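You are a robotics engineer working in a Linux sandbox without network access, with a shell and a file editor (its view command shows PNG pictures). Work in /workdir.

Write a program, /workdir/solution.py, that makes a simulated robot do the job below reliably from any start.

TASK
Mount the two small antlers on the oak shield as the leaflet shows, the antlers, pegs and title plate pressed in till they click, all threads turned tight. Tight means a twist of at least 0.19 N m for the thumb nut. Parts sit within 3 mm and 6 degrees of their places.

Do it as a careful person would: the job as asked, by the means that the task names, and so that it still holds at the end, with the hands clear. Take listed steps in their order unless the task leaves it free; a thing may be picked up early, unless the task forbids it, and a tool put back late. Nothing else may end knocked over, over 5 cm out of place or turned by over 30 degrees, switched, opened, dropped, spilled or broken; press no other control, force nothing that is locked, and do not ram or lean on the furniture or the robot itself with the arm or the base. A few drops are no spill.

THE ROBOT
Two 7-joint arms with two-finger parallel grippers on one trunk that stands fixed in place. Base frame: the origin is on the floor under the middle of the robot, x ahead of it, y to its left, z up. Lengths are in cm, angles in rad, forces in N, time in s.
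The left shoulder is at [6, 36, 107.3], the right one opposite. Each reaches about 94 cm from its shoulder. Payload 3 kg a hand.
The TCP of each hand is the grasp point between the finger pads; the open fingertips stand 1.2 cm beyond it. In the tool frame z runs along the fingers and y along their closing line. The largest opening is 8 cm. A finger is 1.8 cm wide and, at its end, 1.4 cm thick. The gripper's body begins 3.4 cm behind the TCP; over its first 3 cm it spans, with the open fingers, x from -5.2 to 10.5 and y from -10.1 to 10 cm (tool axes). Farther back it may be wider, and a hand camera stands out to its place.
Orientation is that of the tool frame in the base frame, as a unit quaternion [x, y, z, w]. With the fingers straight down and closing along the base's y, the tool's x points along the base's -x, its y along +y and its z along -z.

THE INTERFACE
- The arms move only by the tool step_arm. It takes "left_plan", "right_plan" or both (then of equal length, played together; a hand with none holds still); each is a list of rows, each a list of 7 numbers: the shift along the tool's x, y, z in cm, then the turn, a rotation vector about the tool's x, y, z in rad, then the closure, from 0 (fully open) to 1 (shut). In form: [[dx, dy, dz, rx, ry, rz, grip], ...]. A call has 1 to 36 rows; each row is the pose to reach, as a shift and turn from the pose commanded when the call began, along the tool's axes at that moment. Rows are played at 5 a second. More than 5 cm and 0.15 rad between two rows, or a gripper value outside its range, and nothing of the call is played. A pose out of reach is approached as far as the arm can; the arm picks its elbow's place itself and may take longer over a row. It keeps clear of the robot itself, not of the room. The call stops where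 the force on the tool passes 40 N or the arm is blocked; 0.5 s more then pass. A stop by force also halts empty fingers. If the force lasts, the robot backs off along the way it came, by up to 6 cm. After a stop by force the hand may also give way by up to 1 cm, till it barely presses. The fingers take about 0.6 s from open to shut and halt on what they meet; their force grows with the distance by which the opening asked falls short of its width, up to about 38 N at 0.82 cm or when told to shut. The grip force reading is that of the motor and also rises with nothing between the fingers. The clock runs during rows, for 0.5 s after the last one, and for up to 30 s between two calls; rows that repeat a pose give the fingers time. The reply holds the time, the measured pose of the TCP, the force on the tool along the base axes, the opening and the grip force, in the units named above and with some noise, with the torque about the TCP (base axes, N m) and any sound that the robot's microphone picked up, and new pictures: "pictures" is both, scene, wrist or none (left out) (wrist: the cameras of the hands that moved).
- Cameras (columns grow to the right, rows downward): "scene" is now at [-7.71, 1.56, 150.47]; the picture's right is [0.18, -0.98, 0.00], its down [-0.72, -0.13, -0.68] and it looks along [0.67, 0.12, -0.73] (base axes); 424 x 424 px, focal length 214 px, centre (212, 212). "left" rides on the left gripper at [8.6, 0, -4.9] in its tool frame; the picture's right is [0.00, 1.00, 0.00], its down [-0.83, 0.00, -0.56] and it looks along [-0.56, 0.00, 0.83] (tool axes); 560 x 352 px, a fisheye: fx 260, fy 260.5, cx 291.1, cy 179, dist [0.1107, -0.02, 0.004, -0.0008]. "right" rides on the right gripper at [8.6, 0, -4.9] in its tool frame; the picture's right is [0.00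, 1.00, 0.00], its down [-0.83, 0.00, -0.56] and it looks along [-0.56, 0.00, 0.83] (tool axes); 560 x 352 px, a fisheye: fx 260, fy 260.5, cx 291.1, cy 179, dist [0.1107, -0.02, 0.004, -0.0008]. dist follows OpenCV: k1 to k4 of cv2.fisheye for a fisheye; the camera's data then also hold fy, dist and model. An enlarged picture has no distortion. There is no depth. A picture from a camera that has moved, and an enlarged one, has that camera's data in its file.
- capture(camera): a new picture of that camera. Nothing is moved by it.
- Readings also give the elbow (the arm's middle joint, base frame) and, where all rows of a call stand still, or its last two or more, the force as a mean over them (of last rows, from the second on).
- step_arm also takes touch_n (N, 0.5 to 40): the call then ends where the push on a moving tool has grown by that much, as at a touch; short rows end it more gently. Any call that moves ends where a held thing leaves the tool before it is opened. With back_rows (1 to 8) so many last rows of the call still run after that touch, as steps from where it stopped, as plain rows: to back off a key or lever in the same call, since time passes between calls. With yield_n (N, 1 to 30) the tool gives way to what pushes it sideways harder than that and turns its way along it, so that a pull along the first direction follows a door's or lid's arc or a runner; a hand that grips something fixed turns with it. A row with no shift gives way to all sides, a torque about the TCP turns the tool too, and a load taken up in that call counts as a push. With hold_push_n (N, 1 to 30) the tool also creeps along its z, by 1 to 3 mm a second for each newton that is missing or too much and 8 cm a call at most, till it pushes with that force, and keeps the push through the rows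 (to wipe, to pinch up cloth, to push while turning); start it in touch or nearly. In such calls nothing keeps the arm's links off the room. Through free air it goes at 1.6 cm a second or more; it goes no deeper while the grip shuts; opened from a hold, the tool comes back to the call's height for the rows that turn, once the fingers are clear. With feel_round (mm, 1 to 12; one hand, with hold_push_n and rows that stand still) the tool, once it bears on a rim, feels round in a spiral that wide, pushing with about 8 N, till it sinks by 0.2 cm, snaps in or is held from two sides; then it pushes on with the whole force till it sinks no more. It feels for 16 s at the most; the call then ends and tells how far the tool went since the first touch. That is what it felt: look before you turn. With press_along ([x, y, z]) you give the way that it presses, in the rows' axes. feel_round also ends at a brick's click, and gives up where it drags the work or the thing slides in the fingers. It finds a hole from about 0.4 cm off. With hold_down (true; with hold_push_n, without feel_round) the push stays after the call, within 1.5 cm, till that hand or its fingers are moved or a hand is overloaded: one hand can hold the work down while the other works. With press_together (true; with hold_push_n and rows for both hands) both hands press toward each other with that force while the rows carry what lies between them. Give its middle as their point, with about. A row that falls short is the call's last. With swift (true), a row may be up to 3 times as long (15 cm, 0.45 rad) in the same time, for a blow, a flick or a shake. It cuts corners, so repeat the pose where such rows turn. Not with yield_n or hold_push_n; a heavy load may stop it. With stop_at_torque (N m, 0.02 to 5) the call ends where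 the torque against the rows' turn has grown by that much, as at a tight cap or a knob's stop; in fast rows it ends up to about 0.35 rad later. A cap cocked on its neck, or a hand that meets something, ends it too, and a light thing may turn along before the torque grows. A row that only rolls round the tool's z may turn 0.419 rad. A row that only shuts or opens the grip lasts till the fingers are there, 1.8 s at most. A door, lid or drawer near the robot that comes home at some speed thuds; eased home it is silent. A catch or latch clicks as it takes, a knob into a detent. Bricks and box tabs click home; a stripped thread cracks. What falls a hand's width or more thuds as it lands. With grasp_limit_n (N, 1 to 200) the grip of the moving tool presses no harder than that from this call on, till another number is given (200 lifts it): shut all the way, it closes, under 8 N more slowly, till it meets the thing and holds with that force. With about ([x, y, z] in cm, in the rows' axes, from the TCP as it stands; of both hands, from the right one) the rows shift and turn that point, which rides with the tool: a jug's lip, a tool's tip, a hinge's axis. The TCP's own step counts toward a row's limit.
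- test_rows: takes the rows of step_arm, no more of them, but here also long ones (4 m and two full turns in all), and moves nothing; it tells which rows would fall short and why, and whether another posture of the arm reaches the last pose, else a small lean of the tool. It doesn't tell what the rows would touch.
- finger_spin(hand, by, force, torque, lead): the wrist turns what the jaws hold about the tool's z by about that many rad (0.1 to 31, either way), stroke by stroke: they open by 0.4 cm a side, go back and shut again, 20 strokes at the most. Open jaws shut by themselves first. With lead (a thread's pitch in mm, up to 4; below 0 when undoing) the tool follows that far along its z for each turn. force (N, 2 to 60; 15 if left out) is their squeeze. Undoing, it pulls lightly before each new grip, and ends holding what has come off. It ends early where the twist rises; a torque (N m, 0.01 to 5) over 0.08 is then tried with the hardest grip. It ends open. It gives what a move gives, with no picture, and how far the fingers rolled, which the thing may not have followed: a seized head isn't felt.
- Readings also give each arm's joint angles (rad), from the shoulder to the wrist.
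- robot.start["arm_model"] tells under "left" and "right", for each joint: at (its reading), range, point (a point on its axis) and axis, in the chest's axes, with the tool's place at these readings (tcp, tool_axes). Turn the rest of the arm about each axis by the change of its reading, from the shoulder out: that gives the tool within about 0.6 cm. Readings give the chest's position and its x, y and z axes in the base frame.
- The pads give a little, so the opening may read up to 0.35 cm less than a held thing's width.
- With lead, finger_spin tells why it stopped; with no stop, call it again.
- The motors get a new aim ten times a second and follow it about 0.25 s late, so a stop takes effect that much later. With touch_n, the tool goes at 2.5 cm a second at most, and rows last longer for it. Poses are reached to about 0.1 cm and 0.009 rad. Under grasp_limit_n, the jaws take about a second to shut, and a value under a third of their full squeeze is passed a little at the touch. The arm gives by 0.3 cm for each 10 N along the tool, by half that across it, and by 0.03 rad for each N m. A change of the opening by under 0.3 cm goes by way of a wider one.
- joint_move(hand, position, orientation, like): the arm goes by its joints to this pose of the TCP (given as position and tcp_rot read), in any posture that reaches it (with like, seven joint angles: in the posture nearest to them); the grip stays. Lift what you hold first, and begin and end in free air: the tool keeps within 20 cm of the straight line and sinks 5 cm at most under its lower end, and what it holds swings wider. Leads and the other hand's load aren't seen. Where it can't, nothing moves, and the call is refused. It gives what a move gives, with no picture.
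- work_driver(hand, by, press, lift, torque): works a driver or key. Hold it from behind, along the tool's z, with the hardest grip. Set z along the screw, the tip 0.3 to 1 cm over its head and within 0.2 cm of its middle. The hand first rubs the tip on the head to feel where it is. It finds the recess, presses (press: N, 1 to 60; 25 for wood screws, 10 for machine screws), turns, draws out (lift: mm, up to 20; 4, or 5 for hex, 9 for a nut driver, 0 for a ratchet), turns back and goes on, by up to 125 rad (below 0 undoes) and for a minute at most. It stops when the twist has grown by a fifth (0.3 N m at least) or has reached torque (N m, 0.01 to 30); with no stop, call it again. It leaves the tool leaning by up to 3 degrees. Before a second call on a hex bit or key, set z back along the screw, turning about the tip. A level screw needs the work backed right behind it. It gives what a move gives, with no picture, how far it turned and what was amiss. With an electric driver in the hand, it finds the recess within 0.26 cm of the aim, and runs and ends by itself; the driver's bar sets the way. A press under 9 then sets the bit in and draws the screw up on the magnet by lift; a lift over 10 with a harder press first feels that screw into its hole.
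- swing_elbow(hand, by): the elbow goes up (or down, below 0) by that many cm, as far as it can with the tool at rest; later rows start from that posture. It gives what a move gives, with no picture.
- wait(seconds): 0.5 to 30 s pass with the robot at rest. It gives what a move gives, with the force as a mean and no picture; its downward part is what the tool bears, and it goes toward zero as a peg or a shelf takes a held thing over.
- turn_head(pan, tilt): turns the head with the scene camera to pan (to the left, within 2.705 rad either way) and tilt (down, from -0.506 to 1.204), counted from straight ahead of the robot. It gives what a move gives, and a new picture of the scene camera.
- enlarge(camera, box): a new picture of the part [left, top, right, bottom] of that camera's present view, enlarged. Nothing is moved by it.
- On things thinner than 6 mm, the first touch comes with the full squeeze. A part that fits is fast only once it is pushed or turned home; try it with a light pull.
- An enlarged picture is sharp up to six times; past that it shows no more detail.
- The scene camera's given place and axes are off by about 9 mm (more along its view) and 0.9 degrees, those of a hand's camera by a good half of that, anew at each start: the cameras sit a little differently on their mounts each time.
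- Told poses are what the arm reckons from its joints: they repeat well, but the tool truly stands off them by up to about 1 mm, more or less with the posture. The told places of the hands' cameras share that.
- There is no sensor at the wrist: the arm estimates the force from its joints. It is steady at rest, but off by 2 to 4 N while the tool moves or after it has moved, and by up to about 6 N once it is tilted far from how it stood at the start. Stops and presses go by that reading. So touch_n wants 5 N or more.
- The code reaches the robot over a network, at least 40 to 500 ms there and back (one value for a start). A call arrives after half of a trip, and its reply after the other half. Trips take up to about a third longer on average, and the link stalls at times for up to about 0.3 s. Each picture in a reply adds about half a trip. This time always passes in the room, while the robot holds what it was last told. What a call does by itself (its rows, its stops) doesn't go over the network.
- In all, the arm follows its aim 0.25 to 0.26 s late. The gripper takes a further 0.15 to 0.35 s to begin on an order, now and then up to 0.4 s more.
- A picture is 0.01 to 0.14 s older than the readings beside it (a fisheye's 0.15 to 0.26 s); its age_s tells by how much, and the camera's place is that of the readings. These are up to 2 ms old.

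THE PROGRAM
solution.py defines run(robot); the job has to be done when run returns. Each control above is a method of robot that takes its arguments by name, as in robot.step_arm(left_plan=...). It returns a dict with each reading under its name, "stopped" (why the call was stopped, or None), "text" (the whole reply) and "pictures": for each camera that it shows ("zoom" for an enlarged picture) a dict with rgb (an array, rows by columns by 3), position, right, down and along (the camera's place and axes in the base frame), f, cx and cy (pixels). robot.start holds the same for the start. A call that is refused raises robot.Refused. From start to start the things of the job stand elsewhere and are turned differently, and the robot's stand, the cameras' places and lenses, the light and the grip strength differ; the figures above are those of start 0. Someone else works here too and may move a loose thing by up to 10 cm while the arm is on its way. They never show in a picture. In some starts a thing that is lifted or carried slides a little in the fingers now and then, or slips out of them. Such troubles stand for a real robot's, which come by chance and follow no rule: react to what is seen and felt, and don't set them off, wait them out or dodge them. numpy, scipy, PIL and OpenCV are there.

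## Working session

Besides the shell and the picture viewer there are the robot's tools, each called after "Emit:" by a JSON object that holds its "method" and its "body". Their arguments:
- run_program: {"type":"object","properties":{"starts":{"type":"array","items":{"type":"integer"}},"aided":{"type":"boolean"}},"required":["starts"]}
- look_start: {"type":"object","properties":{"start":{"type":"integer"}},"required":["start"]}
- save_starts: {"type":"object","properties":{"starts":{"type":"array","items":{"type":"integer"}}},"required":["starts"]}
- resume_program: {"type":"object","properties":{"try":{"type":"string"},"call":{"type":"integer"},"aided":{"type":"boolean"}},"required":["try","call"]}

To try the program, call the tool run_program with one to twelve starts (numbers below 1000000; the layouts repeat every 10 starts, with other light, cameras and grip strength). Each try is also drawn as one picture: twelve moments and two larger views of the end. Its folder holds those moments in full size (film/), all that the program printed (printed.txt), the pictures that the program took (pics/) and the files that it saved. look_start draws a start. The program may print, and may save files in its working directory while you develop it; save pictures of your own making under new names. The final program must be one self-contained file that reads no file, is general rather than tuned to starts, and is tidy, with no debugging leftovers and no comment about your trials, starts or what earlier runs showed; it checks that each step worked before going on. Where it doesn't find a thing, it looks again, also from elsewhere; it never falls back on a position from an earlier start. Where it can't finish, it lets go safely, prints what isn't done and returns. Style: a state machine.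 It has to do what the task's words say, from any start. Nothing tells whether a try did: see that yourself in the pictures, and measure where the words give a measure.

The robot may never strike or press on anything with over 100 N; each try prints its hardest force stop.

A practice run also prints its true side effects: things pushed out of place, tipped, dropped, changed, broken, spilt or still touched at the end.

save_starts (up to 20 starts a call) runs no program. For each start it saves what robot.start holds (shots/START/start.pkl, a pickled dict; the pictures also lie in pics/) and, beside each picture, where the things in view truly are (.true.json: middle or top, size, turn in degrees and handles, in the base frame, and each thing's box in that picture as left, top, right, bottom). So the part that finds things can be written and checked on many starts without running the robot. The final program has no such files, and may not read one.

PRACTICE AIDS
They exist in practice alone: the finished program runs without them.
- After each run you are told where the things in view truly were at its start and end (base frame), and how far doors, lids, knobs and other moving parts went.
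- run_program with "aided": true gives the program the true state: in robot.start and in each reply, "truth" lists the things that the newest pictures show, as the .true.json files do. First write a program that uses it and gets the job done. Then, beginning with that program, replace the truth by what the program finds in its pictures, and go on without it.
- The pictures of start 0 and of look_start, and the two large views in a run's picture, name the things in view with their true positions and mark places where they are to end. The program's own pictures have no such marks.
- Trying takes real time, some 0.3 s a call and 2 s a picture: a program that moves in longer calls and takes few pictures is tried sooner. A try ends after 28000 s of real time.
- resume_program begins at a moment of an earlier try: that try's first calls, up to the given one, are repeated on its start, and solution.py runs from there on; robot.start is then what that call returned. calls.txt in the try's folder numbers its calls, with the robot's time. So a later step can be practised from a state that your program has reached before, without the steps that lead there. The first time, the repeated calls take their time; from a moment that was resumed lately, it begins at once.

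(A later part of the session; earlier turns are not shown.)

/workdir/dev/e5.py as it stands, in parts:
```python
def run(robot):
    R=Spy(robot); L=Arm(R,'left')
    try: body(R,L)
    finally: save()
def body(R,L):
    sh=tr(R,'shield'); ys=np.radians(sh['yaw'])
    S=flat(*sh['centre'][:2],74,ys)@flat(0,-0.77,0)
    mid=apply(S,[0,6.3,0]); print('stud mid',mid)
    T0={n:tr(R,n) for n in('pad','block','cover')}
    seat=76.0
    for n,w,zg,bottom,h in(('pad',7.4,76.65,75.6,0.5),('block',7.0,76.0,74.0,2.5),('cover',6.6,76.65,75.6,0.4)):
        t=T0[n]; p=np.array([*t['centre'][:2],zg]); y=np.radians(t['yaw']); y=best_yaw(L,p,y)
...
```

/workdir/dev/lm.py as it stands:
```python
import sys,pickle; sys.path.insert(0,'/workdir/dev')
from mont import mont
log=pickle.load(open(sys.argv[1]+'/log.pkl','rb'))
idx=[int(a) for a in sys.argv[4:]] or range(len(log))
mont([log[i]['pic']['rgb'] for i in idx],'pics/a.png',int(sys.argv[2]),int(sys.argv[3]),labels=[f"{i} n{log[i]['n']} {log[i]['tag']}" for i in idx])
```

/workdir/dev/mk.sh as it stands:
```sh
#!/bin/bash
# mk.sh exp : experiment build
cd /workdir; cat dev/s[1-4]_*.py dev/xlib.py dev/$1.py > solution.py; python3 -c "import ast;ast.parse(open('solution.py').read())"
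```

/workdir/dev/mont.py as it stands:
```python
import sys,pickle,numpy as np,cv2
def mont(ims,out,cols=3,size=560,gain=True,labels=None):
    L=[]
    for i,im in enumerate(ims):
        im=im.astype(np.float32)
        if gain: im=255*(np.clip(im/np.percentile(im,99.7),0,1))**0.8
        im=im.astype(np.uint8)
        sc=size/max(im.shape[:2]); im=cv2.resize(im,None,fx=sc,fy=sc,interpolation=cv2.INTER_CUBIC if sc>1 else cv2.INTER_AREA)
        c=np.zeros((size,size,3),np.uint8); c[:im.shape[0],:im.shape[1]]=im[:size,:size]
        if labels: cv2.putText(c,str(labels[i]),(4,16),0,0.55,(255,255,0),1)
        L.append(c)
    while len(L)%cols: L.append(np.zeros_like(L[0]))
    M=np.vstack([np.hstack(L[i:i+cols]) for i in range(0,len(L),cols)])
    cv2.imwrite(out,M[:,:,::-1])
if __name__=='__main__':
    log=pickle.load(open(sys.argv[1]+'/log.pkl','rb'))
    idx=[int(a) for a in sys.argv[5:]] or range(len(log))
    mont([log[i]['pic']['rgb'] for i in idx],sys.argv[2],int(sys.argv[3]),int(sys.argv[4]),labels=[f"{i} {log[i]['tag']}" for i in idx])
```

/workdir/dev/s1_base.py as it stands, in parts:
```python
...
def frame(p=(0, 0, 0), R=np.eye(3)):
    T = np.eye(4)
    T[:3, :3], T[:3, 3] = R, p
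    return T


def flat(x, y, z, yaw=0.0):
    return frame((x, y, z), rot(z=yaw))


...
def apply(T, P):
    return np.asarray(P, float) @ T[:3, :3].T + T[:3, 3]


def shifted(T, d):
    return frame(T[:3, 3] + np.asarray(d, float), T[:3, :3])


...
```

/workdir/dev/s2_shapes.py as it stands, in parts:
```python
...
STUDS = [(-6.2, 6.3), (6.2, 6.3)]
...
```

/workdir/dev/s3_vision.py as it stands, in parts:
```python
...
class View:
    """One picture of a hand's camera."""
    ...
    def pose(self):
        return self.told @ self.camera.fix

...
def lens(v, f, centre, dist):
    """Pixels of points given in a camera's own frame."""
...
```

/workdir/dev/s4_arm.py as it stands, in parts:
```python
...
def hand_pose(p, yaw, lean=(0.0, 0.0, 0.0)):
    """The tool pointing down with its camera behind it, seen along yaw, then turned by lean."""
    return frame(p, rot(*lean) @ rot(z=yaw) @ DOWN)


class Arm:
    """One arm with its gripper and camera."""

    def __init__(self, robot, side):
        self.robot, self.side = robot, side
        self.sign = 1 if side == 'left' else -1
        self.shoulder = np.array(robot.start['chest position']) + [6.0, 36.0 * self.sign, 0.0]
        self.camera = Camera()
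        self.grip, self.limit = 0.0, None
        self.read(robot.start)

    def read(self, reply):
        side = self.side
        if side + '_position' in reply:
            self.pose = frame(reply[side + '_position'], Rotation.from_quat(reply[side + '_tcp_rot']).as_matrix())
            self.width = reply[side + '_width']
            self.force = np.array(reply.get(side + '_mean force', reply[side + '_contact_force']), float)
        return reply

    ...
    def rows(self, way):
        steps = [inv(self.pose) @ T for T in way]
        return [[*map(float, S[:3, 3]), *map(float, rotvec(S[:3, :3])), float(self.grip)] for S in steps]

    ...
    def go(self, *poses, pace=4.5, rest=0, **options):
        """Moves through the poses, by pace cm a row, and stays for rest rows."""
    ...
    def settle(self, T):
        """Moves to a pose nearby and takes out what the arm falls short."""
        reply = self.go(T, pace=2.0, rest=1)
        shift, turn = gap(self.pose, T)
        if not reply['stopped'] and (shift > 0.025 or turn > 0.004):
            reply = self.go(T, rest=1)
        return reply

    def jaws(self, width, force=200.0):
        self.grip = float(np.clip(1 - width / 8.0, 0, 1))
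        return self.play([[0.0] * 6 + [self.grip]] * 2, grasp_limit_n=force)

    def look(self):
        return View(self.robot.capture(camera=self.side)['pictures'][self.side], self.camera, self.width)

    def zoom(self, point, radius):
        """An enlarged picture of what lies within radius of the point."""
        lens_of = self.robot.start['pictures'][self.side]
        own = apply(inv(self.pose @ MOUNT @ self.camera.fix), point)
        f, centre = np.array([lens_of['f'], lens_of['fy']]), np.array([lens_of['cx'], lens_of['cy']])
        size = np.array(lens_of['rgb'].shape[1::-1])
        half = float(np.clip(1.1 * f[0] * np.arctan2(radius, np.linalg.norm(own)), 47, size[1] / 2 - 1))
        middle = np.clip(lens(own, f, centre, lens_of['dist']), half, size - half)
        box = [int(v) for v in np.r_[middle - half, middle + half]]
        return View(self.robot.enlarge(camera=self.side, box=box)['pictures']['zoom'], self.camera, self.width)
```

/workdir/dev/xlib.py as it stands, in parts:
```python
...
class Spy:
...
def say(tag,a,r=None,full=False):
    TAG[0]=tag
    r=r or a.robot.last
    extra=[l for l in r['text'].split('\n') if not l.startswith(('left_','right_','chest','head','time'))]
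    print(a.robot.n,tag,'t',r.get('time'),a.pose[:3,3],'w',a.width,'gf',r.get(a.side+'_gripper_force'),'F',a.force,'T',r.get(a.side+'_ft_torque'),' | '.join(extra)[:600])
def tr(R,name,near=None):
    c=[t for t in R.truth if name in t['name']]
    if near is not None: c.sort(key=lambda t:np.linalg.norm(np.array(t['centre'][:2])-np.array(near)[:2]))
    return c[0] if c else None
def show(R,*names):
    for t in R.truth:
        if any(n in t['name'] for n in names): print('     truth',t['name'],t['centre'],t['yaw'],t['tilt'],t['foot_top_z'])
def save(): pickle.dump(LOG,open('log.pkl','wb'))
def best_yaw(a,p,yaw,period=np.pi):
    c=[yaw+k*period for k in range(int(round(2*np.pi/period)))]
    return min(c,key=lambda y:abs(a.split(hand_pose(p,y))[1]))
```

View /workdir/pics/a.png

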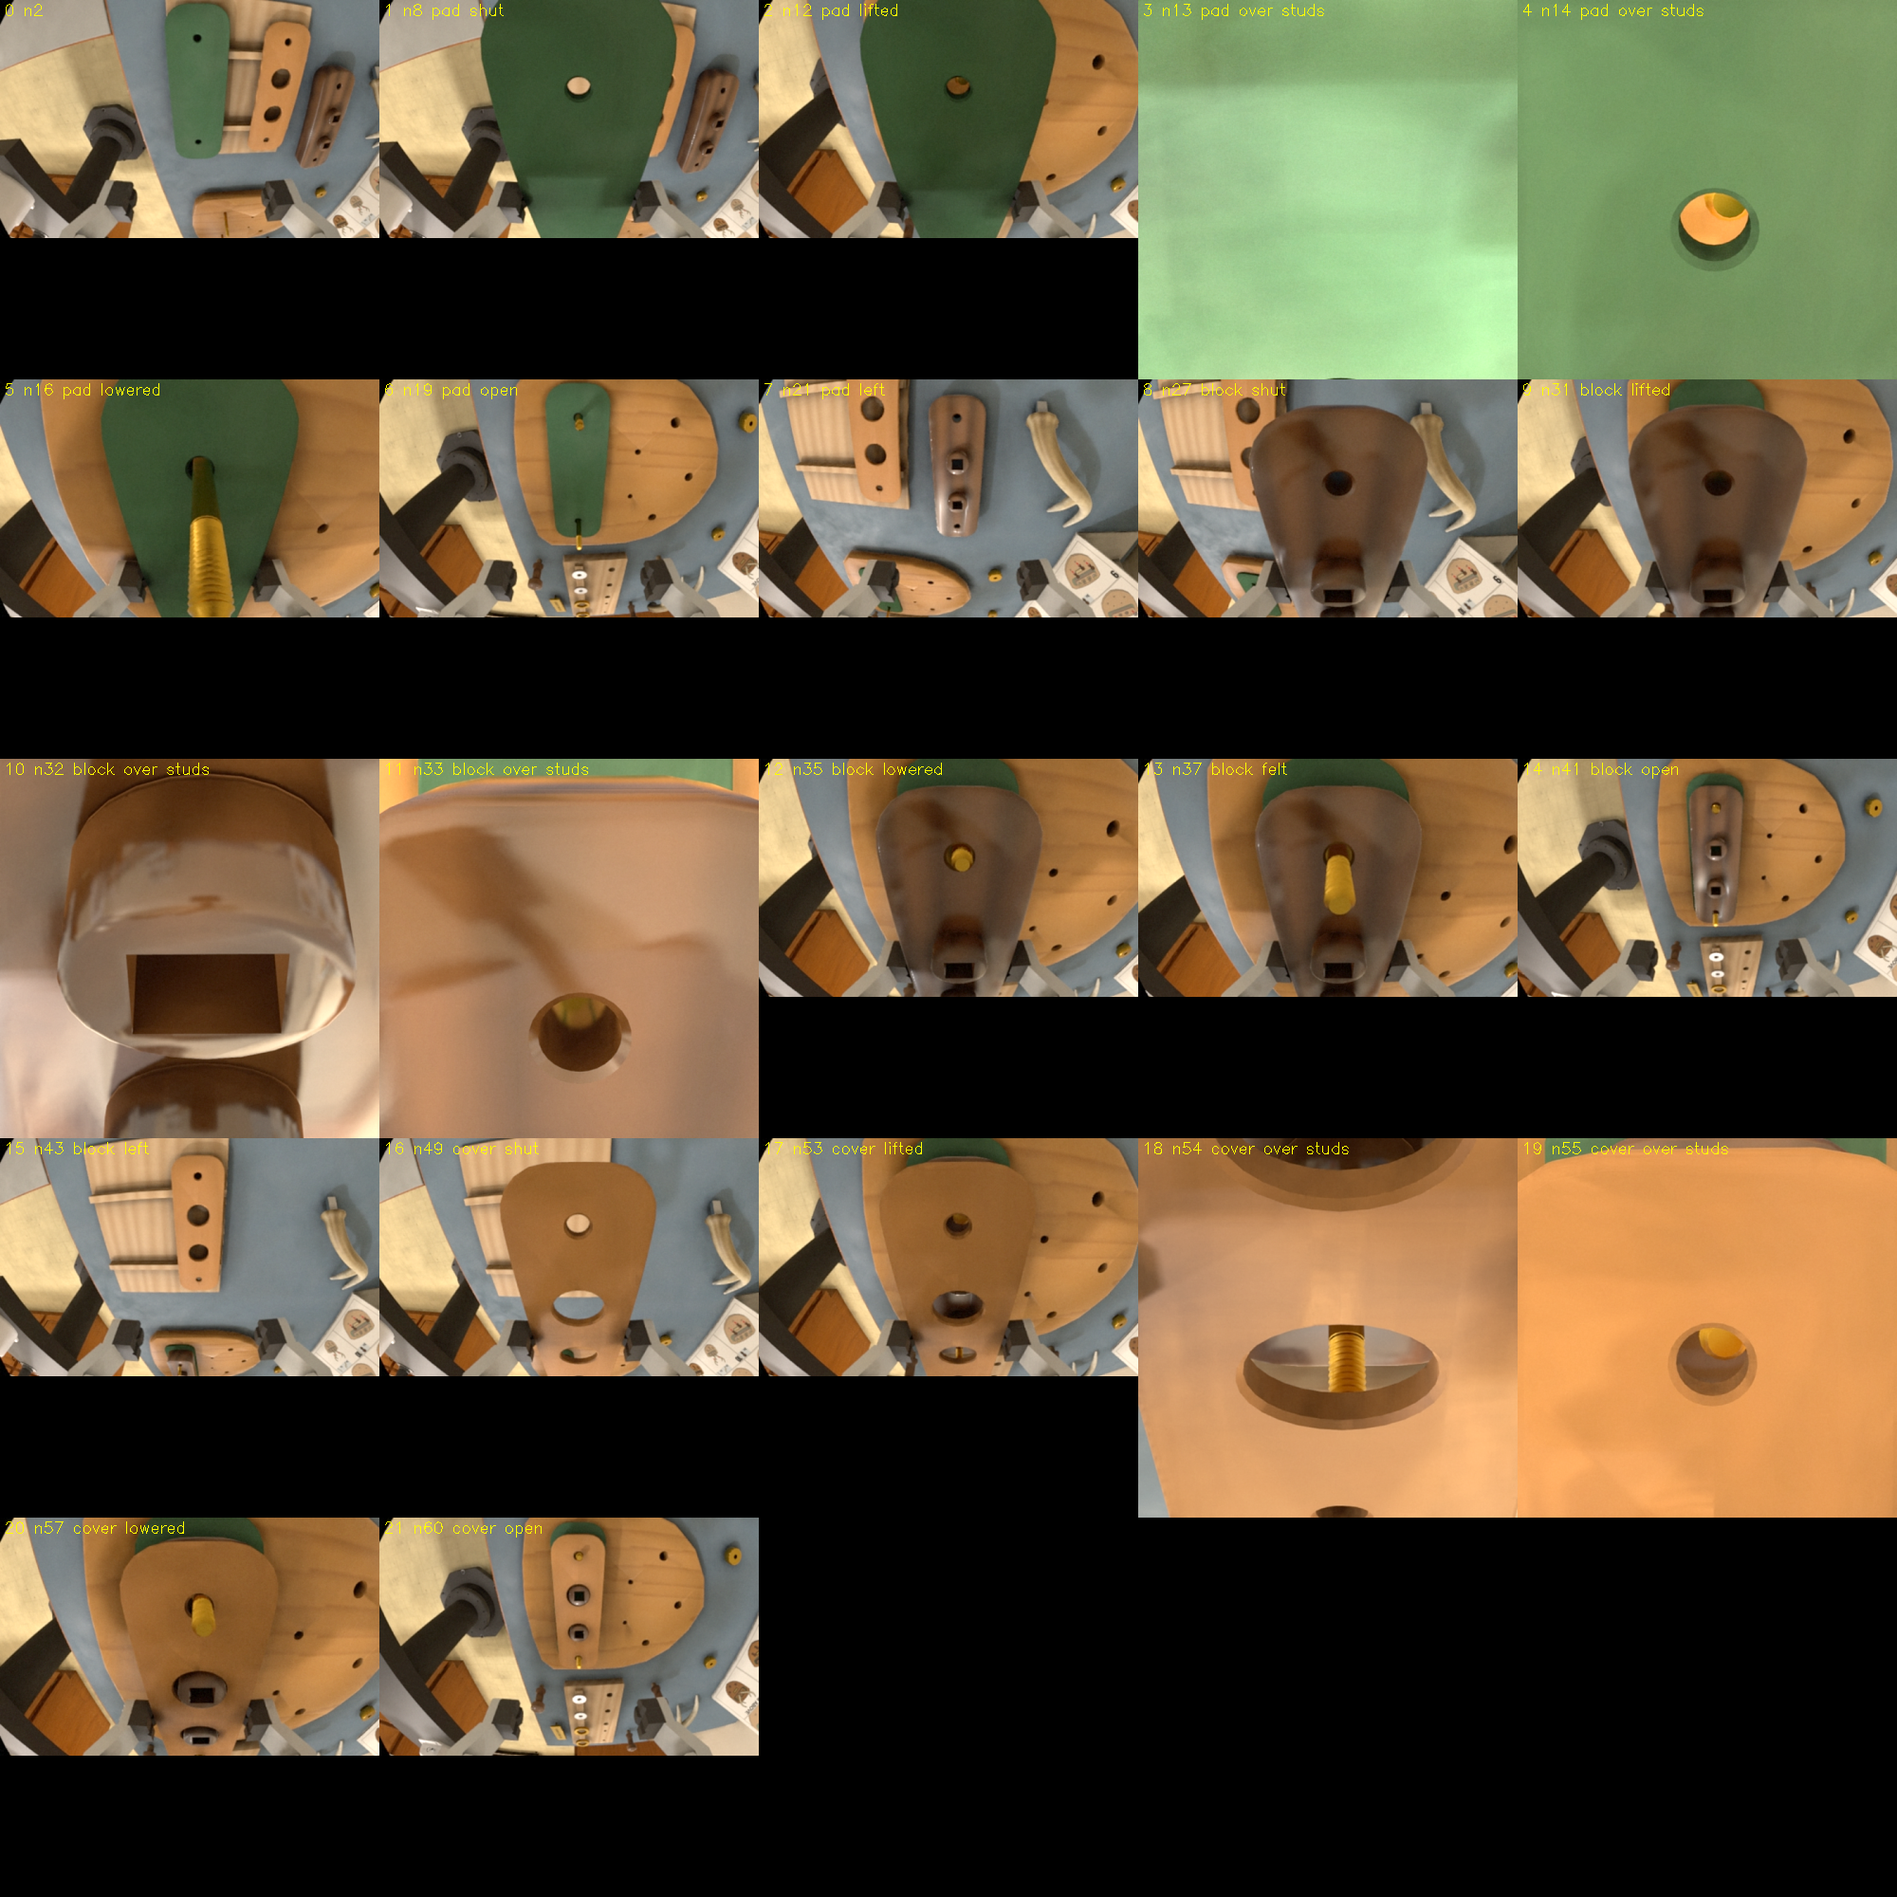

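```bash
cd /workdir; python3 - <<'EOF'
import re
s=open('dev/s4_arm.py').read()
s=s.replace("""    def __init__(self, robot, side):
        self.robot, self.side = robot, side""","""    def __init__(self, robot, side, reply):
        self.robot, self.side = robot, side""")
s=s.replace("robot.start['chest position']","reply['chest position']").replace("self.read(robot.start)","self.lens = None\n        self.read(reply)")
s=s.replace("""        return View(self.robot.capture(camera=self.side)['pictures'][self.side], self.camera, self.width)""","""        self.lens = View(self.robot.capture(camera=self.side)['pictures'][self.side], self.camera, self.width)
        return self.lens""")
s=s.replace("""        lens_of = self.robot.start['pictures'][self.side]
""","""        wide = self.lens or self.look()
""").replace("""        f, centre = np.array([lens_of['f'], lens_of['fy']]), np.array([lens_of['cx'], lens_of['cy']])
        size = np.array(lens_of['rgb'].shape[1::-1])
""","""        f, size = wide.f, wide.size
""").replace("lens(own, f, centre, lens_of['dist'])","lens(own, f, wide.centre, wide.dist)")
open('dev/s4_arm.py','w').write(s)
s=open('dev/xlib.py').read()
s=s.replace("'chest','head','time')","'chest','head','time','left joints','right joints')")
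s+='''
def run(robot):
    R=Spy(robot); r=R.wait(seconds=0.5); L=Arm(R,'left',r); Q=Arm(R,'right',r)
    try: body(R,L,Q)
    finally: save()
def leaned(a,p,lean,far):
    h=np.arctan2(p[1]-a.shoulder[1],p[0]-a.shoulder[0])
    return hand_pose(p,h+(np.pi if far else 0),lean*np.array([np.sin(h),-np.cos(h),0]))
def reach(a,T):
    return a.robot.test_rows(**{a.side+'_plan':a.rows([T])})['text']
'''
open('dev/xlib.py','w').write(s)
EOF
cat > dev/e6.py <<'EOF'
def body(R,L,Q):
    S=flat(70.1,26.6,74,np.radians(88))@flat(0,-0.77,0)
    studs=[apply(S,[x,y,7.0]) for x,y in STUDS]; print(studs)
    for k,(w,st) in enumerate(zip([(64.1,8.4),(64.2,2.6)],studs)):
        p=np.array([*w,77.35]); y=best_yaw(L,p,np.pi/2); G=hand_pose(p,y)
        L.grip=1-4/8
        L.go(shifted(G,[0,0,9])); L.go(shifted(G,[0,0,2])); L.settle(G); say('washer down',L)
        L.jaws(0,15); say('shut',L)
        L.go(shifted(G,[0,0,9]),rest=1); L.zoom(L.pose[:3,3]-[0,0,1],2); show(R,'washer')
        P=hand_pose(st+[0,0,1.05+0.4],y)
        L.go(shifted(P,[0,0,3])); L.settle(P); L.zoom(L.pose[:3,3]-[0,0,1],2); say('over',L); show(R,'washer')
        r=L.go(shifted(P,[0,0,-1.6]),pace=0.3,touch_n=6); say('lowered',L)
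        L.jaws(4); L.go(shifted(L.pose,[0,0,7]),rest=1); L.zoom(st,3); say('left',L); show(R,'washer','cover')
    for k,(w,st,lean) in enumerate(zip([(86.4,33.6),(89.4,14.2)],studs,(0.3,0.55))):
        p=np.array([*w,75.7]); G=leaned(L,p,lean,True); print(reach(L,G))
        L.grip=1-4.5/8
        L.go(shifted(G,[0,0,10]),rest=1); L.look(); L.go(shifted(G,[0,0,2])); L.settle(G); say('nut down',L); L.look()
        L.jaws(0,25); say('shut',L)
        L.go(shifted(G,[0,0,10]),rest=1); L.zoom(L.pose[:3,3]-[0,0,1],2); show(R,'nut')
        q=np.array([60,44,75.7]); D=frame(q,G[:3,:3])
        L.go(shifted(D,[0,0,10])); L.go(shifted(D,[0,0,1])); L.go(shifted(D,[0,0,-0.2]),pace=0.2,touch_n=5); say('put',L)
        L.jaws(4.5); L.go(shifted(L.pose,[0,0,8])); G=hand_pose(q+[0,0,0.05],0.0); L.go(shifted(G,[0,0,8]),rest=1); L.look(); show(R,'nut')
        t=tr(R,'nut',q); G=hand_pose([*t['centre'][:2],75.75],0.0)
        L.go(shifted(G,[0,0,2])); L.settle(G); L.jaws(0,25); say('regrasp',L)
        L.go(shifted(G,[0,0,11]),rest=1); L.zoom(L.pose[:3,3]-[0,0,1],2); show(R,'nut')
        P=hand_pose(st+[0,0,1.75+0.4],0.0)
        L.go(shifted(P,[0,0,3])); L.settle(P); L.zoom(L.pose[:3,3]-[0,0,1.5],2); say('over',L); show(R,'nut')
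        r=L.go(shifted(P,[0,0,-1.2]),pace=0.15,touch_n=6); say('lowered',L); L.zoom(L.pose[:3,3]-[0,0,1.5],2); show(R,'nut')
        for i in range(4):
            r=L.read(R.finger_spin(hand='left',by=25,force=20,torque=0.25,lead=1.0)); say('spin',L)
            L.zoom(L.pose[:3,3]-[0,0,1.5],2.5); show(R,'nut','shield','cover','washer')
            if r['stopped']: break
        L.jaws(4.5); L.go(shifted(L.pose,[0,0,9]),rest=1); L.look()
EOF
dev/mk.sh e6
```

```text
(no output)
```

Emit:
{"method": "resume_program", "body": {"try": "008_start0", "call": 59, "aided": true}}

```text
start 0: the program ran to its end; ended at 594 s after 110 calls; force stops 0; side effects: none; picture: runs/009_start0/film.png
truly, at the start (base frame, cm): oak shield middle [70.1, 26.6, 77.5], turned 88.0 degrees; backing pad middle [61.8, 58.7, 75.8], turned -95.0 degrees; walnut block middle [78.9, 53.0, 75.7], turned -88.0 degrees; leather cover middle [70.7, 57.9, 75.8], turned -95.0 degrees; thick washer middle [64.1, 8.4, 76.5], turned -179.0 degrees; thick washer middle [64.2, 2.6, 76.5], turned -179.0 degrees; brass collar middle [64.3, -4.1, 76.6], turned -179.0 degrees; brass collar middle [64.4, -10.9, 76.6], turned -179.0 degrees; thumb nut middle [86.4, 33.6, 74.8], turned 99.0 degrees; thumb nut middle [89.4, 14.2, 74.8], turned -11.0 degrees; forked antler middle [91.3, 53.3, 74.9], turned -172.0 degrees; three-point antler middle [87.3, -5.3, 74.8], turned -8.0 degrees; title plate middle [58.5, -7.2, 74.8], turned -83.0 degrees; hanging peg middle [79.0, 8.7, 76.9], turned -63.0 degrees; hanging peg middle [56.9, 9.5, 76.9], turned -14.0 degrees; hanging peg middle [76.8, -10.3, 76.9], turned -6.0 degrees
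truly, at the end (base frame, cm): oak shield middle [69.5, 26.5, 77.5], turned 85.0 degrees; backing pad middle [63.9, 27.0, 76.2], turned -95.0 degrees; walnut block middle [64.0, 27.0, 78.2], turned -95.0 degrees; leather cover middle [64.0, 27.0, 79.1], turned -95.0 degrees; thick washer middle [63.4, 20.8, 79.5], turned 177.0 degrees; thick washer middle [64.2, 2.6, 76.5], turned -179.0 degrees; brass collar middle [64.3, -4.1, 76.6], turned -179.0 degrees; brass collar middle [64.4, -10.9, 76.6], turned -179.0 degrees; thumb nut middle [63.4, 20.8, 80.5], turned 73.0 degrees; thumb nut middle [64.6, 33.1, 80.5], turned -1.0 degrees; forked antler middle [91.3, 53.3, 74.9], turned -172.0 degrees; three-point antler middle [87.3, -5.3, 74.8], turned -8.0 degrees; title plate middle [58.5, -7.2, 74.8], turned -83.0 degrees; hanging peg middle [79.0, 8.7, 76.9], turned -63.0 degrees; hanging peg middle [56.9, 9.5, 76.9], turned -14.0 degrees; hanging peg middle [76.8, -10.3, 76.9], turned -6.0 degrees
 72.0 0 [79.7, 81.3]
     truth thumb nut [59.9, 43.9, 85.8] -4.0 1 [85.0, 86.6]
99 over t None [64.76 32.98 83.09] w 2.38 gf None F [ 0.5 -1.7 -0.6] T None 4.76 times; it has an f, cx and cy of its own
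     truth walnut block [64.1, 26.9, 78.2] -96.0 0 [76.5, 80.0]
     truth thumb nut [63.5, 20.7, 80.5] 72.0 0 [79.7, 81.3]
     truth thumb nut [64.7, 33.0, 82.1] -4.0 0 [81.3, 82.9]
100 lowered t 430.8 [64.75 33.08 82.04] w 2.34 gf 22.5 F [-1.3  1.4  1.9] T [0.13, 0.18, -0.14] 
     truth walnut block [64.1, 26.9, 78.2] -96.0 0 [76.5, 80.0]
     truth thumb nut [63.5, 20.7, 80.5] 72.0 0 [79.7, 81.3]
     truth thumb nut [64.7, 33.1, 81.1] -2.0 0 [80.3, 81.9]
102 spin t 497.0 [64.69 33.21 81.66] w 3.63 gf 0.0 F [ 3.33 -2.17 -0.76] T [0.18, 0.31, 0.04] fingers rolled: 19.722 | strokes: 7
     truth oak shield [69.5, 26.4, 77.5] 84.0 0 [74.0, 81.0]
     truth walnut block [64.1, 27.0, 78.2] -96.0 0 [76.5, 80.0]
     truth leather cover [64.0, 27.0, 79.1] -96.0 0 [78.9, 79.3]
     truth thick washer [63.4, 20.8, 79.5] 177.0 0 [79.3, 79.7]
     truth thick washer [64.2, 2.6, 76.5] -179.0 0 [76.3, 76.7]
     truth thumb nut [63.5, 20.8, 80.5] 73.0 0 [79.7, 81.3]
     truth thumb nut [64.7, 33.1, 80.8] -51.0 0 [80.0, 81.6]
104 spin t 561.0 [64.62 33.15 81.32] w 3.74 gf 0.0 F [ 1.53 -2.71 -1.99] T [0.27, 0.19, -0.1] fingers rolled: 15.708 | strokes: 6
     truth oak shield [69.5, 26.5, 77.5] 85.0 0 [74.0, 81.0]
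     truth walnut block [64.0, 27.0, 78.2] -95.0 0 [76.5, 80.0]
     truth leather cover [64.0, 27.0, 79.1] -95.0 0 [78.9, 79.3]
     truth thick washer [63.4, 20.8, 79.5] 177.0 0 [79.3, 79.7]
     truth thick washer [64.2, 2.6, 76.5] -179.0 0 [76.3, 76.7]
     truth thumb nut [63.4, 20.8, 80.5] 73.0 0 [79.7, 81.3]
     truth thumb nut [64.5, 33.1, 80.5] 129.0 0 [79.7, 81.3]
   STOP 106 the twist at the wrist rose to the torque asked for
106 spin t 588.6 [64.57 33.14 81.28] w 3.78 gf 0.2 F [ 0.67 -1.25  0.64] T [0.0, 0.21, -0.06] fingers rolled: 2.426 | strokes: 3 | stopped: the twist at the wrist rose to the torque asked for
     truth oak shield [69.5, 26.5, 77.5] 85.0 0 [74.0, 81.0]
     truth walnut block [64.0, 27.0, 78.2] -95.0 0 [76.5, 80.0]
     truth leather cover [64.0, 27.0, 79.1] -95.0 0 [78.9, 79.3]
     truth thick washer [63.4, 20.8, 79.5] 177.0 0 [79.3, 79.7]
     truth thick washer [64.2, 2.6, 76.5] -179.0 0 [76.3, 76.7]
     truth thumb nut [63.4, 20.8, 80.5] 73.0 0 [79.7, 81.3]
     truth thumb nut [64.6, 33.1, 80.5] -1.0 0 [79.7, 81.3]
```

```bash
cd /workdir; grep -v -E "walnut|cover" runs/009_start0/printed.txt | cut -c1-260 | head -95; python3 dev/lm.py runs/009_start0 6 320
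```

```text
[array([64.36, 20.6 , 81.  ]), array([64.79, 32.99, 81.  ])]
5 washer down t 102.7 [64.09  8.37 77.39] w 3.98 gf 0.0 F [ 0.3 -2.2 -0.4] T [0.15, 0.12, 0.07] 
6 shut t 105.0 [64.12  8.37 77.39] w 2.42 gf 13.8 F [ 1.16 -2.07 -0.04] T [0.1, 0.16, 0.0] 
     truth thick washer [64.1, 8.4, 85.5] -179.0 1 [85.2, 85.7]
     truth thick washer [64.2, 2.6, 76.5] -179.0 0 [76.3, 76.7]
13 over t None [64.39 20.54 82.45] w 2.42 gf None F [ 1.3 -1.9 -0.4] T None 4.57 times; it has an f, cx and cy of its own
     truth thick washer [64.3, 20.6, 81.6] -179.0 1 [81.4, 81.8]
     truth thick washer [64.2, 2.6, 76.5] -179.0 0 [76.3, 76.7]
14 lowered t 114.9 [64.36 20.6  80.89] w 2.42 gf 14.6 F [ 4.3 -2.5 -1.2] T [0.17, 0.15, -0.03] 
17 left t None [64.33 20.6  87.91] w 4.02 gf None F [ 1.5 -3.4  0.9] T None 4.71 times; it has an f, cx and cy of its own
     truth thick washer [64.3, 20.6, 79.6] -179.0 2 [79.3, 79.8]
     truth thick washer [64.2, 2.6, 76.5] -179.0 0 [76.3, 76.7]
21 washer down t 127.1 [64.23  4.17 83.51] w 4.02 gf 0.0 F [-0.1 -2.3 -0.4] T [0.2, 0.05, 0.06] left hand out of reach, approached as far as the arm can: row 1 (row 1: the arm would meet the other arm; short by 3.2 cm and 0.0 rad)
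22 shut t 130.3 [64.23  4.17 83.51] w 0.0 gf 29.8 F [-0.23 -2.17 -0.48] T [0.18, 0.02, 0.07] 
     truth thick washer [64.3, 20.6, 79.6] -179.0 2 [79.3, 79.8]
     truth thick washer [64.2, 2.6, 76.5] -179.0 0 [76.3, 76.7]
28 over t None [64.82 33.   82.48] w 0.0 gf None F [ 0.2 -3.1 -2.7] T None 4.57 times; it has an f, cx and cy of its own
     truth thick washer [64.3, 20.6, 79.6] -179.0 2 [79.3, 79.8]
     truth thick washer [64.2, 2.6, 76.5] -179.0 0 [76.3, 76.7]
   STOP 29 stopped in row 4 (left hand): the force on the tool changed by as much as was asked; the commanded pose now lies on the row's line, as far along as the tool got
29 lowered t 139.5 [64.7  33.03 82.25] w 0.0 gf 29.8 F [ 0.  -1.7 -1.6] T [0.16, 0.05, 0.03] stopped in row 4 (left hand): the force on the tool changed by as much as was asked; the commanded pose now lies on the row's line, as far along as the tool got
32 left t None [64.79 33.04 89.22] w 4.02 gf None F [ 0.8 -2.4 -2.4] T None 5.03 times; it has an f, cx and cy of its own
     truth thick washer [64.3, 20.6, 79.6] -179.0 2 [79.3, 79.8]
     truth thick washer [64.2, 2.6, 76.5] -179.0 0 [76.3, 76.7]
every row is in reach
38 nut down t 152.1 [86.39 33.63 75.66] w 4.49 gf 0.0 F [-0.3 -2.2 -0.8] T [0.19, 0.04, 0.04] 
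40 shut t 155.0 [86.4  33.6  75.67] w 2.38 gf 22.0 F [-0.26 -2.12  0.16] T [0.05, 0.09, 0.04] 
     truth thumb nut [86.4, 33.6, 84.9] 100.0 1 [84.1, 85.7]
     truth thumb nut [89.4, 14.2, 74.8] -11.0 0 [74.0, 75.6]
45 put t 163.6 [60.03 44.01 75.64] w 2.38 gf 22.7 F [ 0.  -3.2  0.8] T [0.33, -0.01, 0.11] 
     truth thumb nut [59.9, 43.9, 74.8] 100.0 0 [74.0, 75.6]
     truth thumb nut [89.4, 14.2, 74.8] -11.0 0 [74.0, 75.6]
54 regrasp t 180.4 [59.95 43.9  75.77] w 2.38 gf 22.9 F [-0.2  -1.42  0.05] T [0.03, 0.05, 0.01] 
     truth thumb nut [59.9, 43.9, 85.7] 101.0 0 [84.9, 86.5]
     truth thumb nut [89.4, 14.2, 74.8] -11.0 0 [74.0, 75.6]
60 over t None [64.34 20.59 83.1 ] w 2.38 gf None F [-0.3 -1.9  0. ] T None 4.76 times; it has an f, cx and cy of its own
     truth thumb nut [64.3, 20.6, 82.1] 100.0 0 [81.3, 82.9]
     truth thumb nut [89.4, 14.2, 74.8] -11.0 0 [74.0, 75.6]
   STOP 61 stopped in row 8 (left hand): the force on the tool changed by as much as was asked; the commanded pose now lies on the row's line, as far along as the tool got
61 lowered t 191.3 [64.37 20.65 82.04] w 2.38 gf 22.4 F [-0.6 -0.9  0.2] T [0.0, 0.02, 0.0] stopped in row 8 (left hand): the force on the tool changed by as much as was asked; the commanded pose now lies on the row's line, as far along as the tool got
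     truth thumb nut [64.4, 20.6, 81.1] 102.0 0 [80.3, 81.9]
     truth thumb nut [89.4, 14.2, 74.8] -11.0 0 [74.0, 75.6]
63 spin t 257.8 [64.25 20.68 81.72] w 3.74 gf 0.0 F [ 0.25 -3.32 -2.12] T [0.32, 0.08, -0.04] fingers rolled: 19.897 | strokes: 7
     truth oak shield [70.0, 26.6, 77.5] 87.0 0 [74.0, 81.0]
     truth thick washer [64.1, 20.7, 79.6] 180.0 2 [79.3, 79.8]
     truth thick washer [64.2, 2.6, 76.5] -179.0 0 [76.3, 76.7]
     truth thumb nut [64.1, 20.7, 80.8] 47.0 0 [80.0, 81.6]
     truth thumb nut [89.4, 14.2, 74.8] -11.0 0 [74.0, 75.6]
65 spin t 321.6 [63.81 20.75 81.56] w 3.74 gf 0.0 F [ 0.38 -0.79 -1.87] T [0.04, -0.03, 0.01] fingers rolled: 15.708 | strokes: 6
     truth oak shield [69.7, 26.4, 77.5] 85.0 0 [74.0, 81.0]
     truth thick washer [63.7, 20.7, 79.5] 178.0 0 [79.3, 79.7]
     truth thick washer [64.2, 2.6, 76.5] -179.0 0 [76.3, 76.7]
     truth thumb nut [63.8, 20.7, 80.5] -134.0 0 [79.7, 81.3]
     truth thumb nut [89.4, 14.2, 74.8] -11.0 0 [74.0, 75.6]
   STOP 67 the twist at the wrist rose to the torque asked for
67 spin t 375.1 [63.6  20.71 81.58] w 3.67 gf 0.1 F [ 1.57 -3.31 -1.95] T [0.31, 0.14, -0.15] fingers rolled: 7.121 | strokes: 6 | stopped: the twist at the wrist rose to the torque asked for
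     truth oak shield [69.6, 26.4, 77.5] 84.0 0 [74.0, 81.0]
     truth thick washer [63.5, 20.7, 79.5] 177.0 0 [79.3, 79.7]
     truth thick washer [64.2, 2.6, 76.5] -179.0 0 [76.3, 76.7]
     truth thumb nut [63.5, 20.7, 80.5] 72.0 0 [79.7, 81.3]
     truth thumb nut [89.4, 14.2, 74.8] -11.0 0 [74.0, 75.6]
every row is in reach
77 nut down t 389.4 [89.42 14.18 75.66] w 4.49 gf 0.1 F [ 0.8 -2.4 -2.1] T [-0.09, 0.03, 0.22] 
79 shut t 392.6 [89.43 14.18 75.68] w 2.34 gf 22.3 F [ 1.37 -2.91 -1.79] T [-0.02, 0.07, 0.21] 
     truth thumb nut [63.5, 20.7, 80.5] 72.0 0 [79.7, 81.3]
     truth thumb nut [89.3, 14.2, 84.8] -12.0 0 [84.0, 85.7]
84 put t 402.0 [59.99 43.96 75.67] w 2.34 gf 22.0 F [ 0.2 -2.4  2.5] T [0.04, -0.06, 0.19] 
     truth thumb nut [63.5, 20.7, 80.5] 72.0 0 [79.7, 81.3]
     truth thumb nut [60.0, 43.9, 74.8] -12.0 0 [74.0, 75.6]
93 regrasp t 420.0 [60.05 43.93 75.74] w 2.42 gf 22.5 F [ 0.86 -1.82 -0.79] T [0.11, 0.1, -0.05] 
     truth thumb nut [63.5, 20.7, 80.5] 72.0 0 [79.7, 81.3]
     truth thumb nut [59.9, 43.9, 85.8] -4.0 1 [85.0, 86.6]
99 over t None [64.76 32.98 83.09] w 2.38 gf None F [ 0.5 -1.7 -0.6] T None 4.76 times; it has an f, cx and cy of its own
     truth thumb nut [63.5, 20.7, 80.5] 72.0 0 [79.7, 81.3]
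     truth thumb nut [64.7, 33.0, 82.1] -4.0 0 [81.3, 82.9]
100 lowered t 430.8 [64.75 33.08 82.04] w 2.34 gf 22.5 F [-1.3  1.4  1.9] T [0.13, 0.18, -0.14] 
     truth thumb nut [63.5, 20.7, 80.5] 72.0 0 [79.7, 81.3]
     truth thumb nut [64.7, 33.1, 81.1] -2.0 0 [80.3, 81.9]
102 spin t 497.0 [64.69 33.21 81.66] w 3.63 gf 0.0 F [ 3.33 -2.17 -0.76] T [0.18, 0.31, 0.04] fingers rolled: 19.722 | strokes: 7
     truth oak shield [69.5, 26.4, 77.5] 84.0 0 [74.0, 81.0]
     truth thick washer [63.4, 20.8, 79.5] 177.0 0 [79.3, 79.7]
     truth thick washer [64.2, 2.6, 76.5] -179.0 0 [76.3, 76.7]
     truth thumb nut [63.5, 20.8, 80.5] 73.0 0 [79.7, 81.3]
     truth thumb nut [64.7, 33.1, 80.8] -51.0 0 [80.0, 81.6]
104 spin t 561.0 [64.62 33.15 81.32] w 3.74 gf 0.0 F [ 1.53 -2.71 -1.99] T [0.27, 0.19, -0.1] fingers rolled: 15.708 | strokes: 6
     truth oak shield [69.5, 26.5, 77.5] 85.0 0 [74.0, 81.0]
     truth thick washer [63.4, 20.8, 79.5] 177.0 0 [79.3, 79.7]
     truth thick washer [64.2, 2.6, 76.5] -179.0 0 [76.3, 76.7]
     truth thumb nut [63.4, 20.8, 80.5] 73.0 0 [79.7, 81.3]
     truth thumb nut [64.5, 33.1, 80.5] 129.0 0 [79.7, 81.3]
   STOP 106 the twist at the wrist rose to the torque asked for
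106 spin t 588.6 [64.57 33.14 81.28] w 3.78 gf 0.2 F [ 0.67 -1.25  0.64] T [0.0, 0.21, -0.06] fingers rolled: 2.426 | strokes: 3 | stopped: the twist at the wrist rose to the torque asked for
     truth oak shield [69.5, 26.5, 77.5] 85.0 0 [74.0, 81.0]
     truth thick washer [63.4, 20.8, 79.5] 177.0 0 [79.3, 79.7]
     truth thick washer [64.2, 2.6, 76.5] -179.0 0 [76.3, 76.7]
```

View /workdir/pics/a.png

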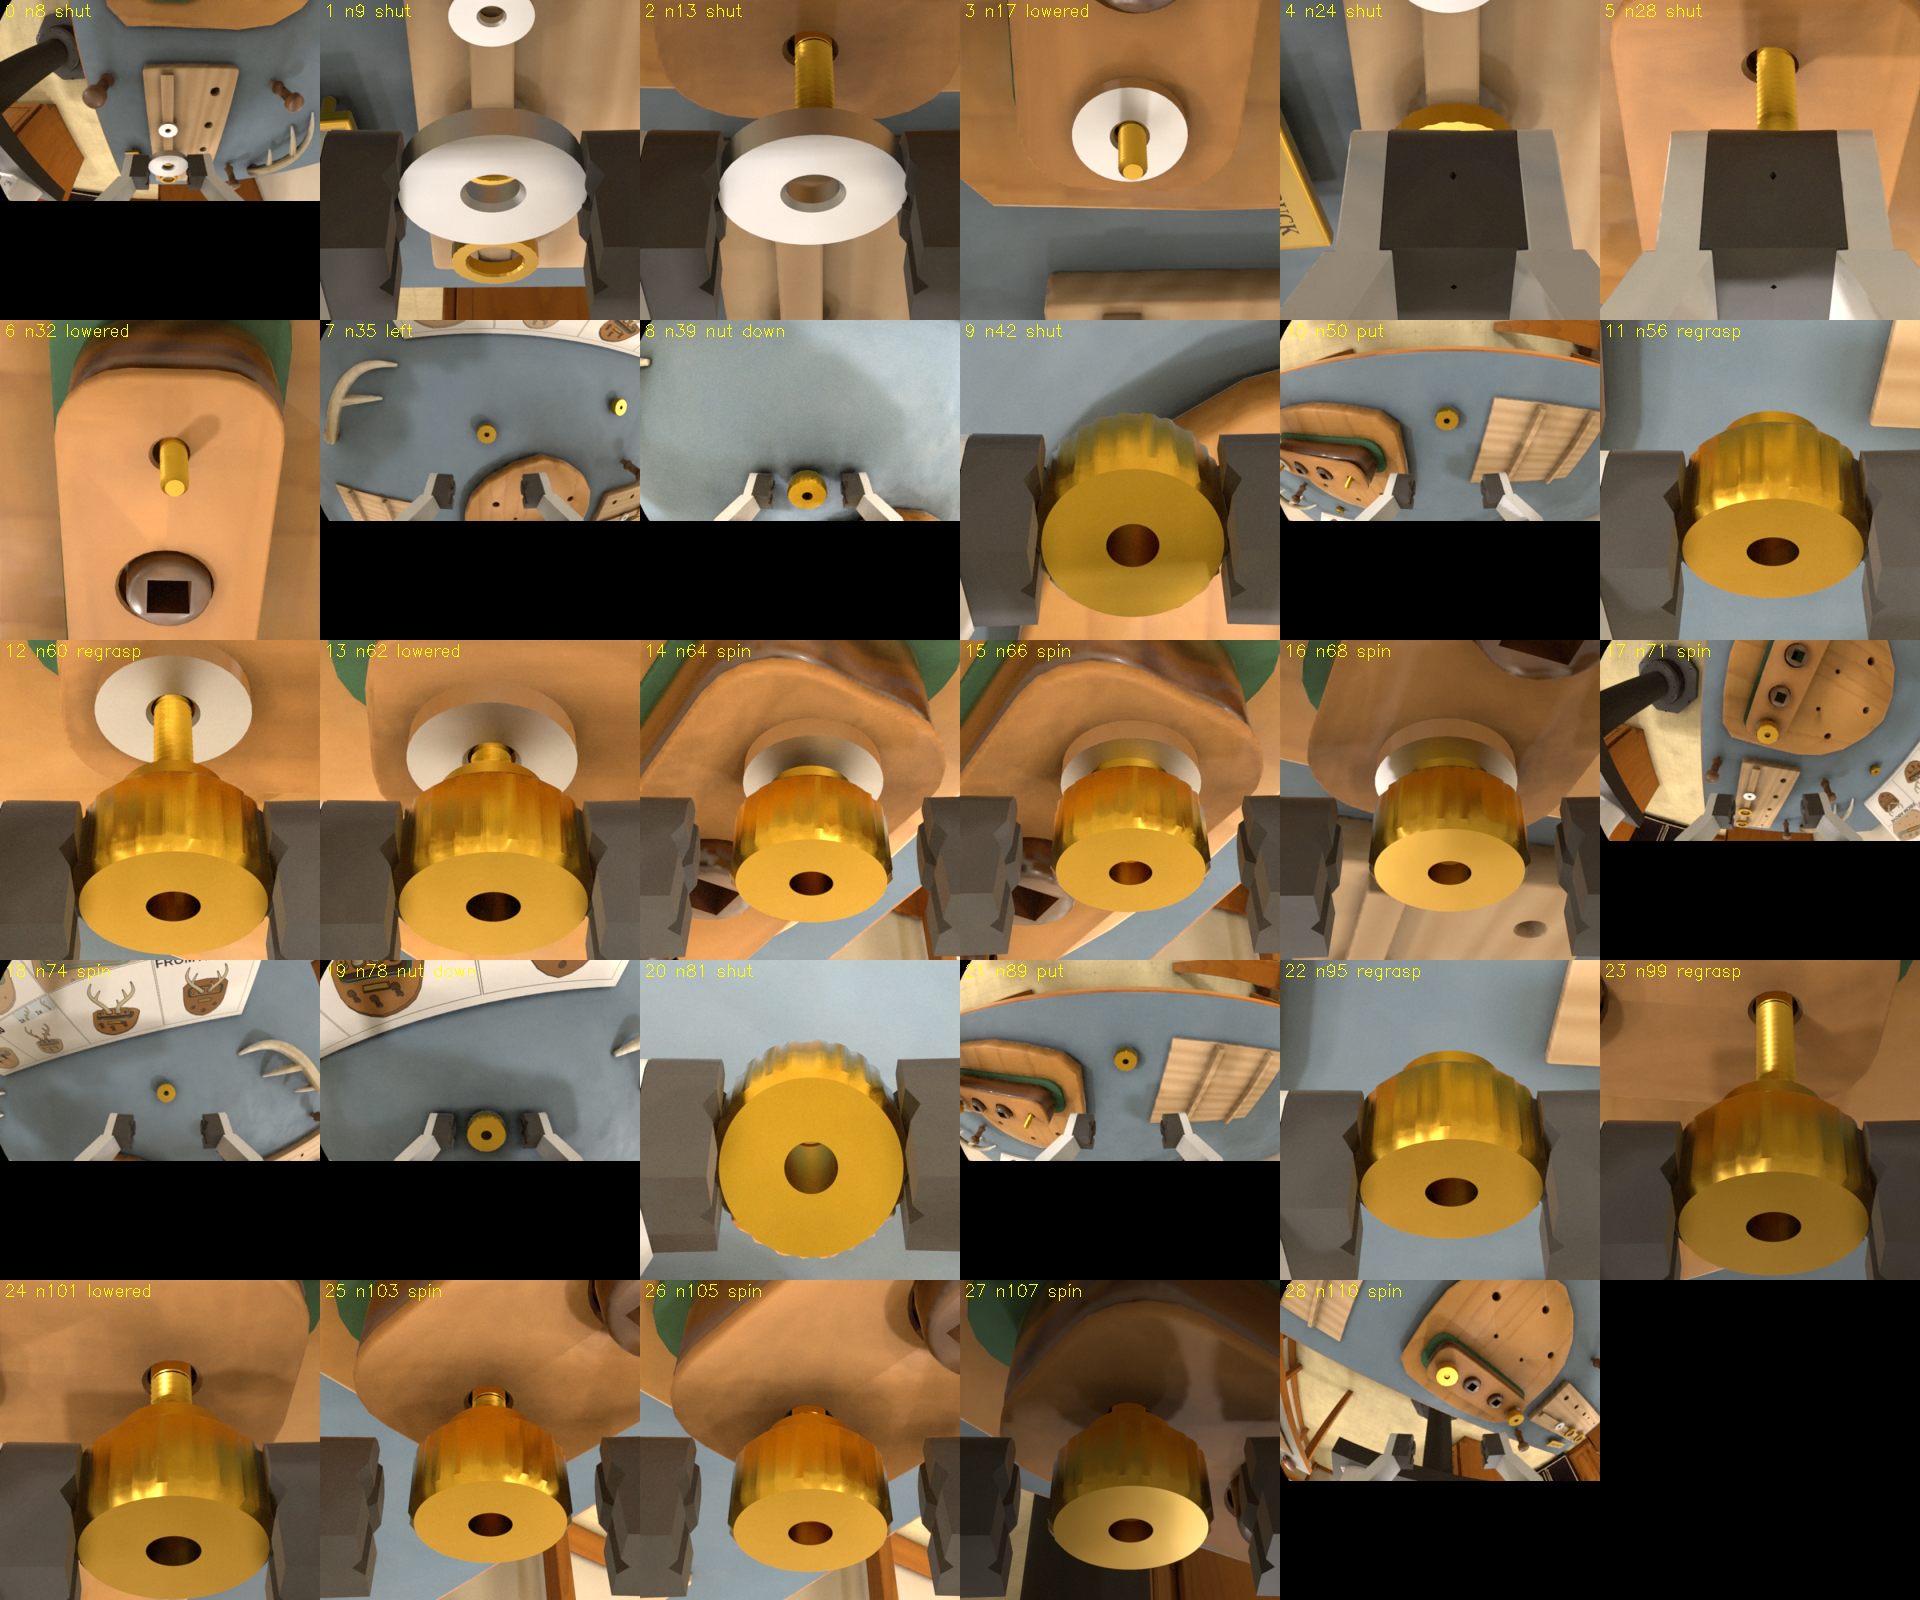

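```bash
cd /workdir; tail -8 runs/009_start0/calls.txt | cut -c1-250
cat > dev/e7.py <<'EOF'
def body(R,L,Q):
    L.grip=1-3.8/8
    for tq in (0.25,0.32,0.4,0.5,0.65,0.85,1.2):
        r=L.read(R.finger_spin(hand='left',by=3,force=20,torque=tq,lead=1.0)); say('spin %.2f'%tq,L)
        L.look(); show(R,'nut','shield')
        if 'crack' in r['text']: break
    print(r['text'])
EOF
dev/mk.sh e7
```

```text
162 497.5 s enlarge
163 561.0 s finger_spin
164 561.5 s enlarge
165 588.6 s finger_spin
166 589.0 s enlarge
167 591.1 s step_arm
168 592.8 s step_arm
169 593.3 s capture
```

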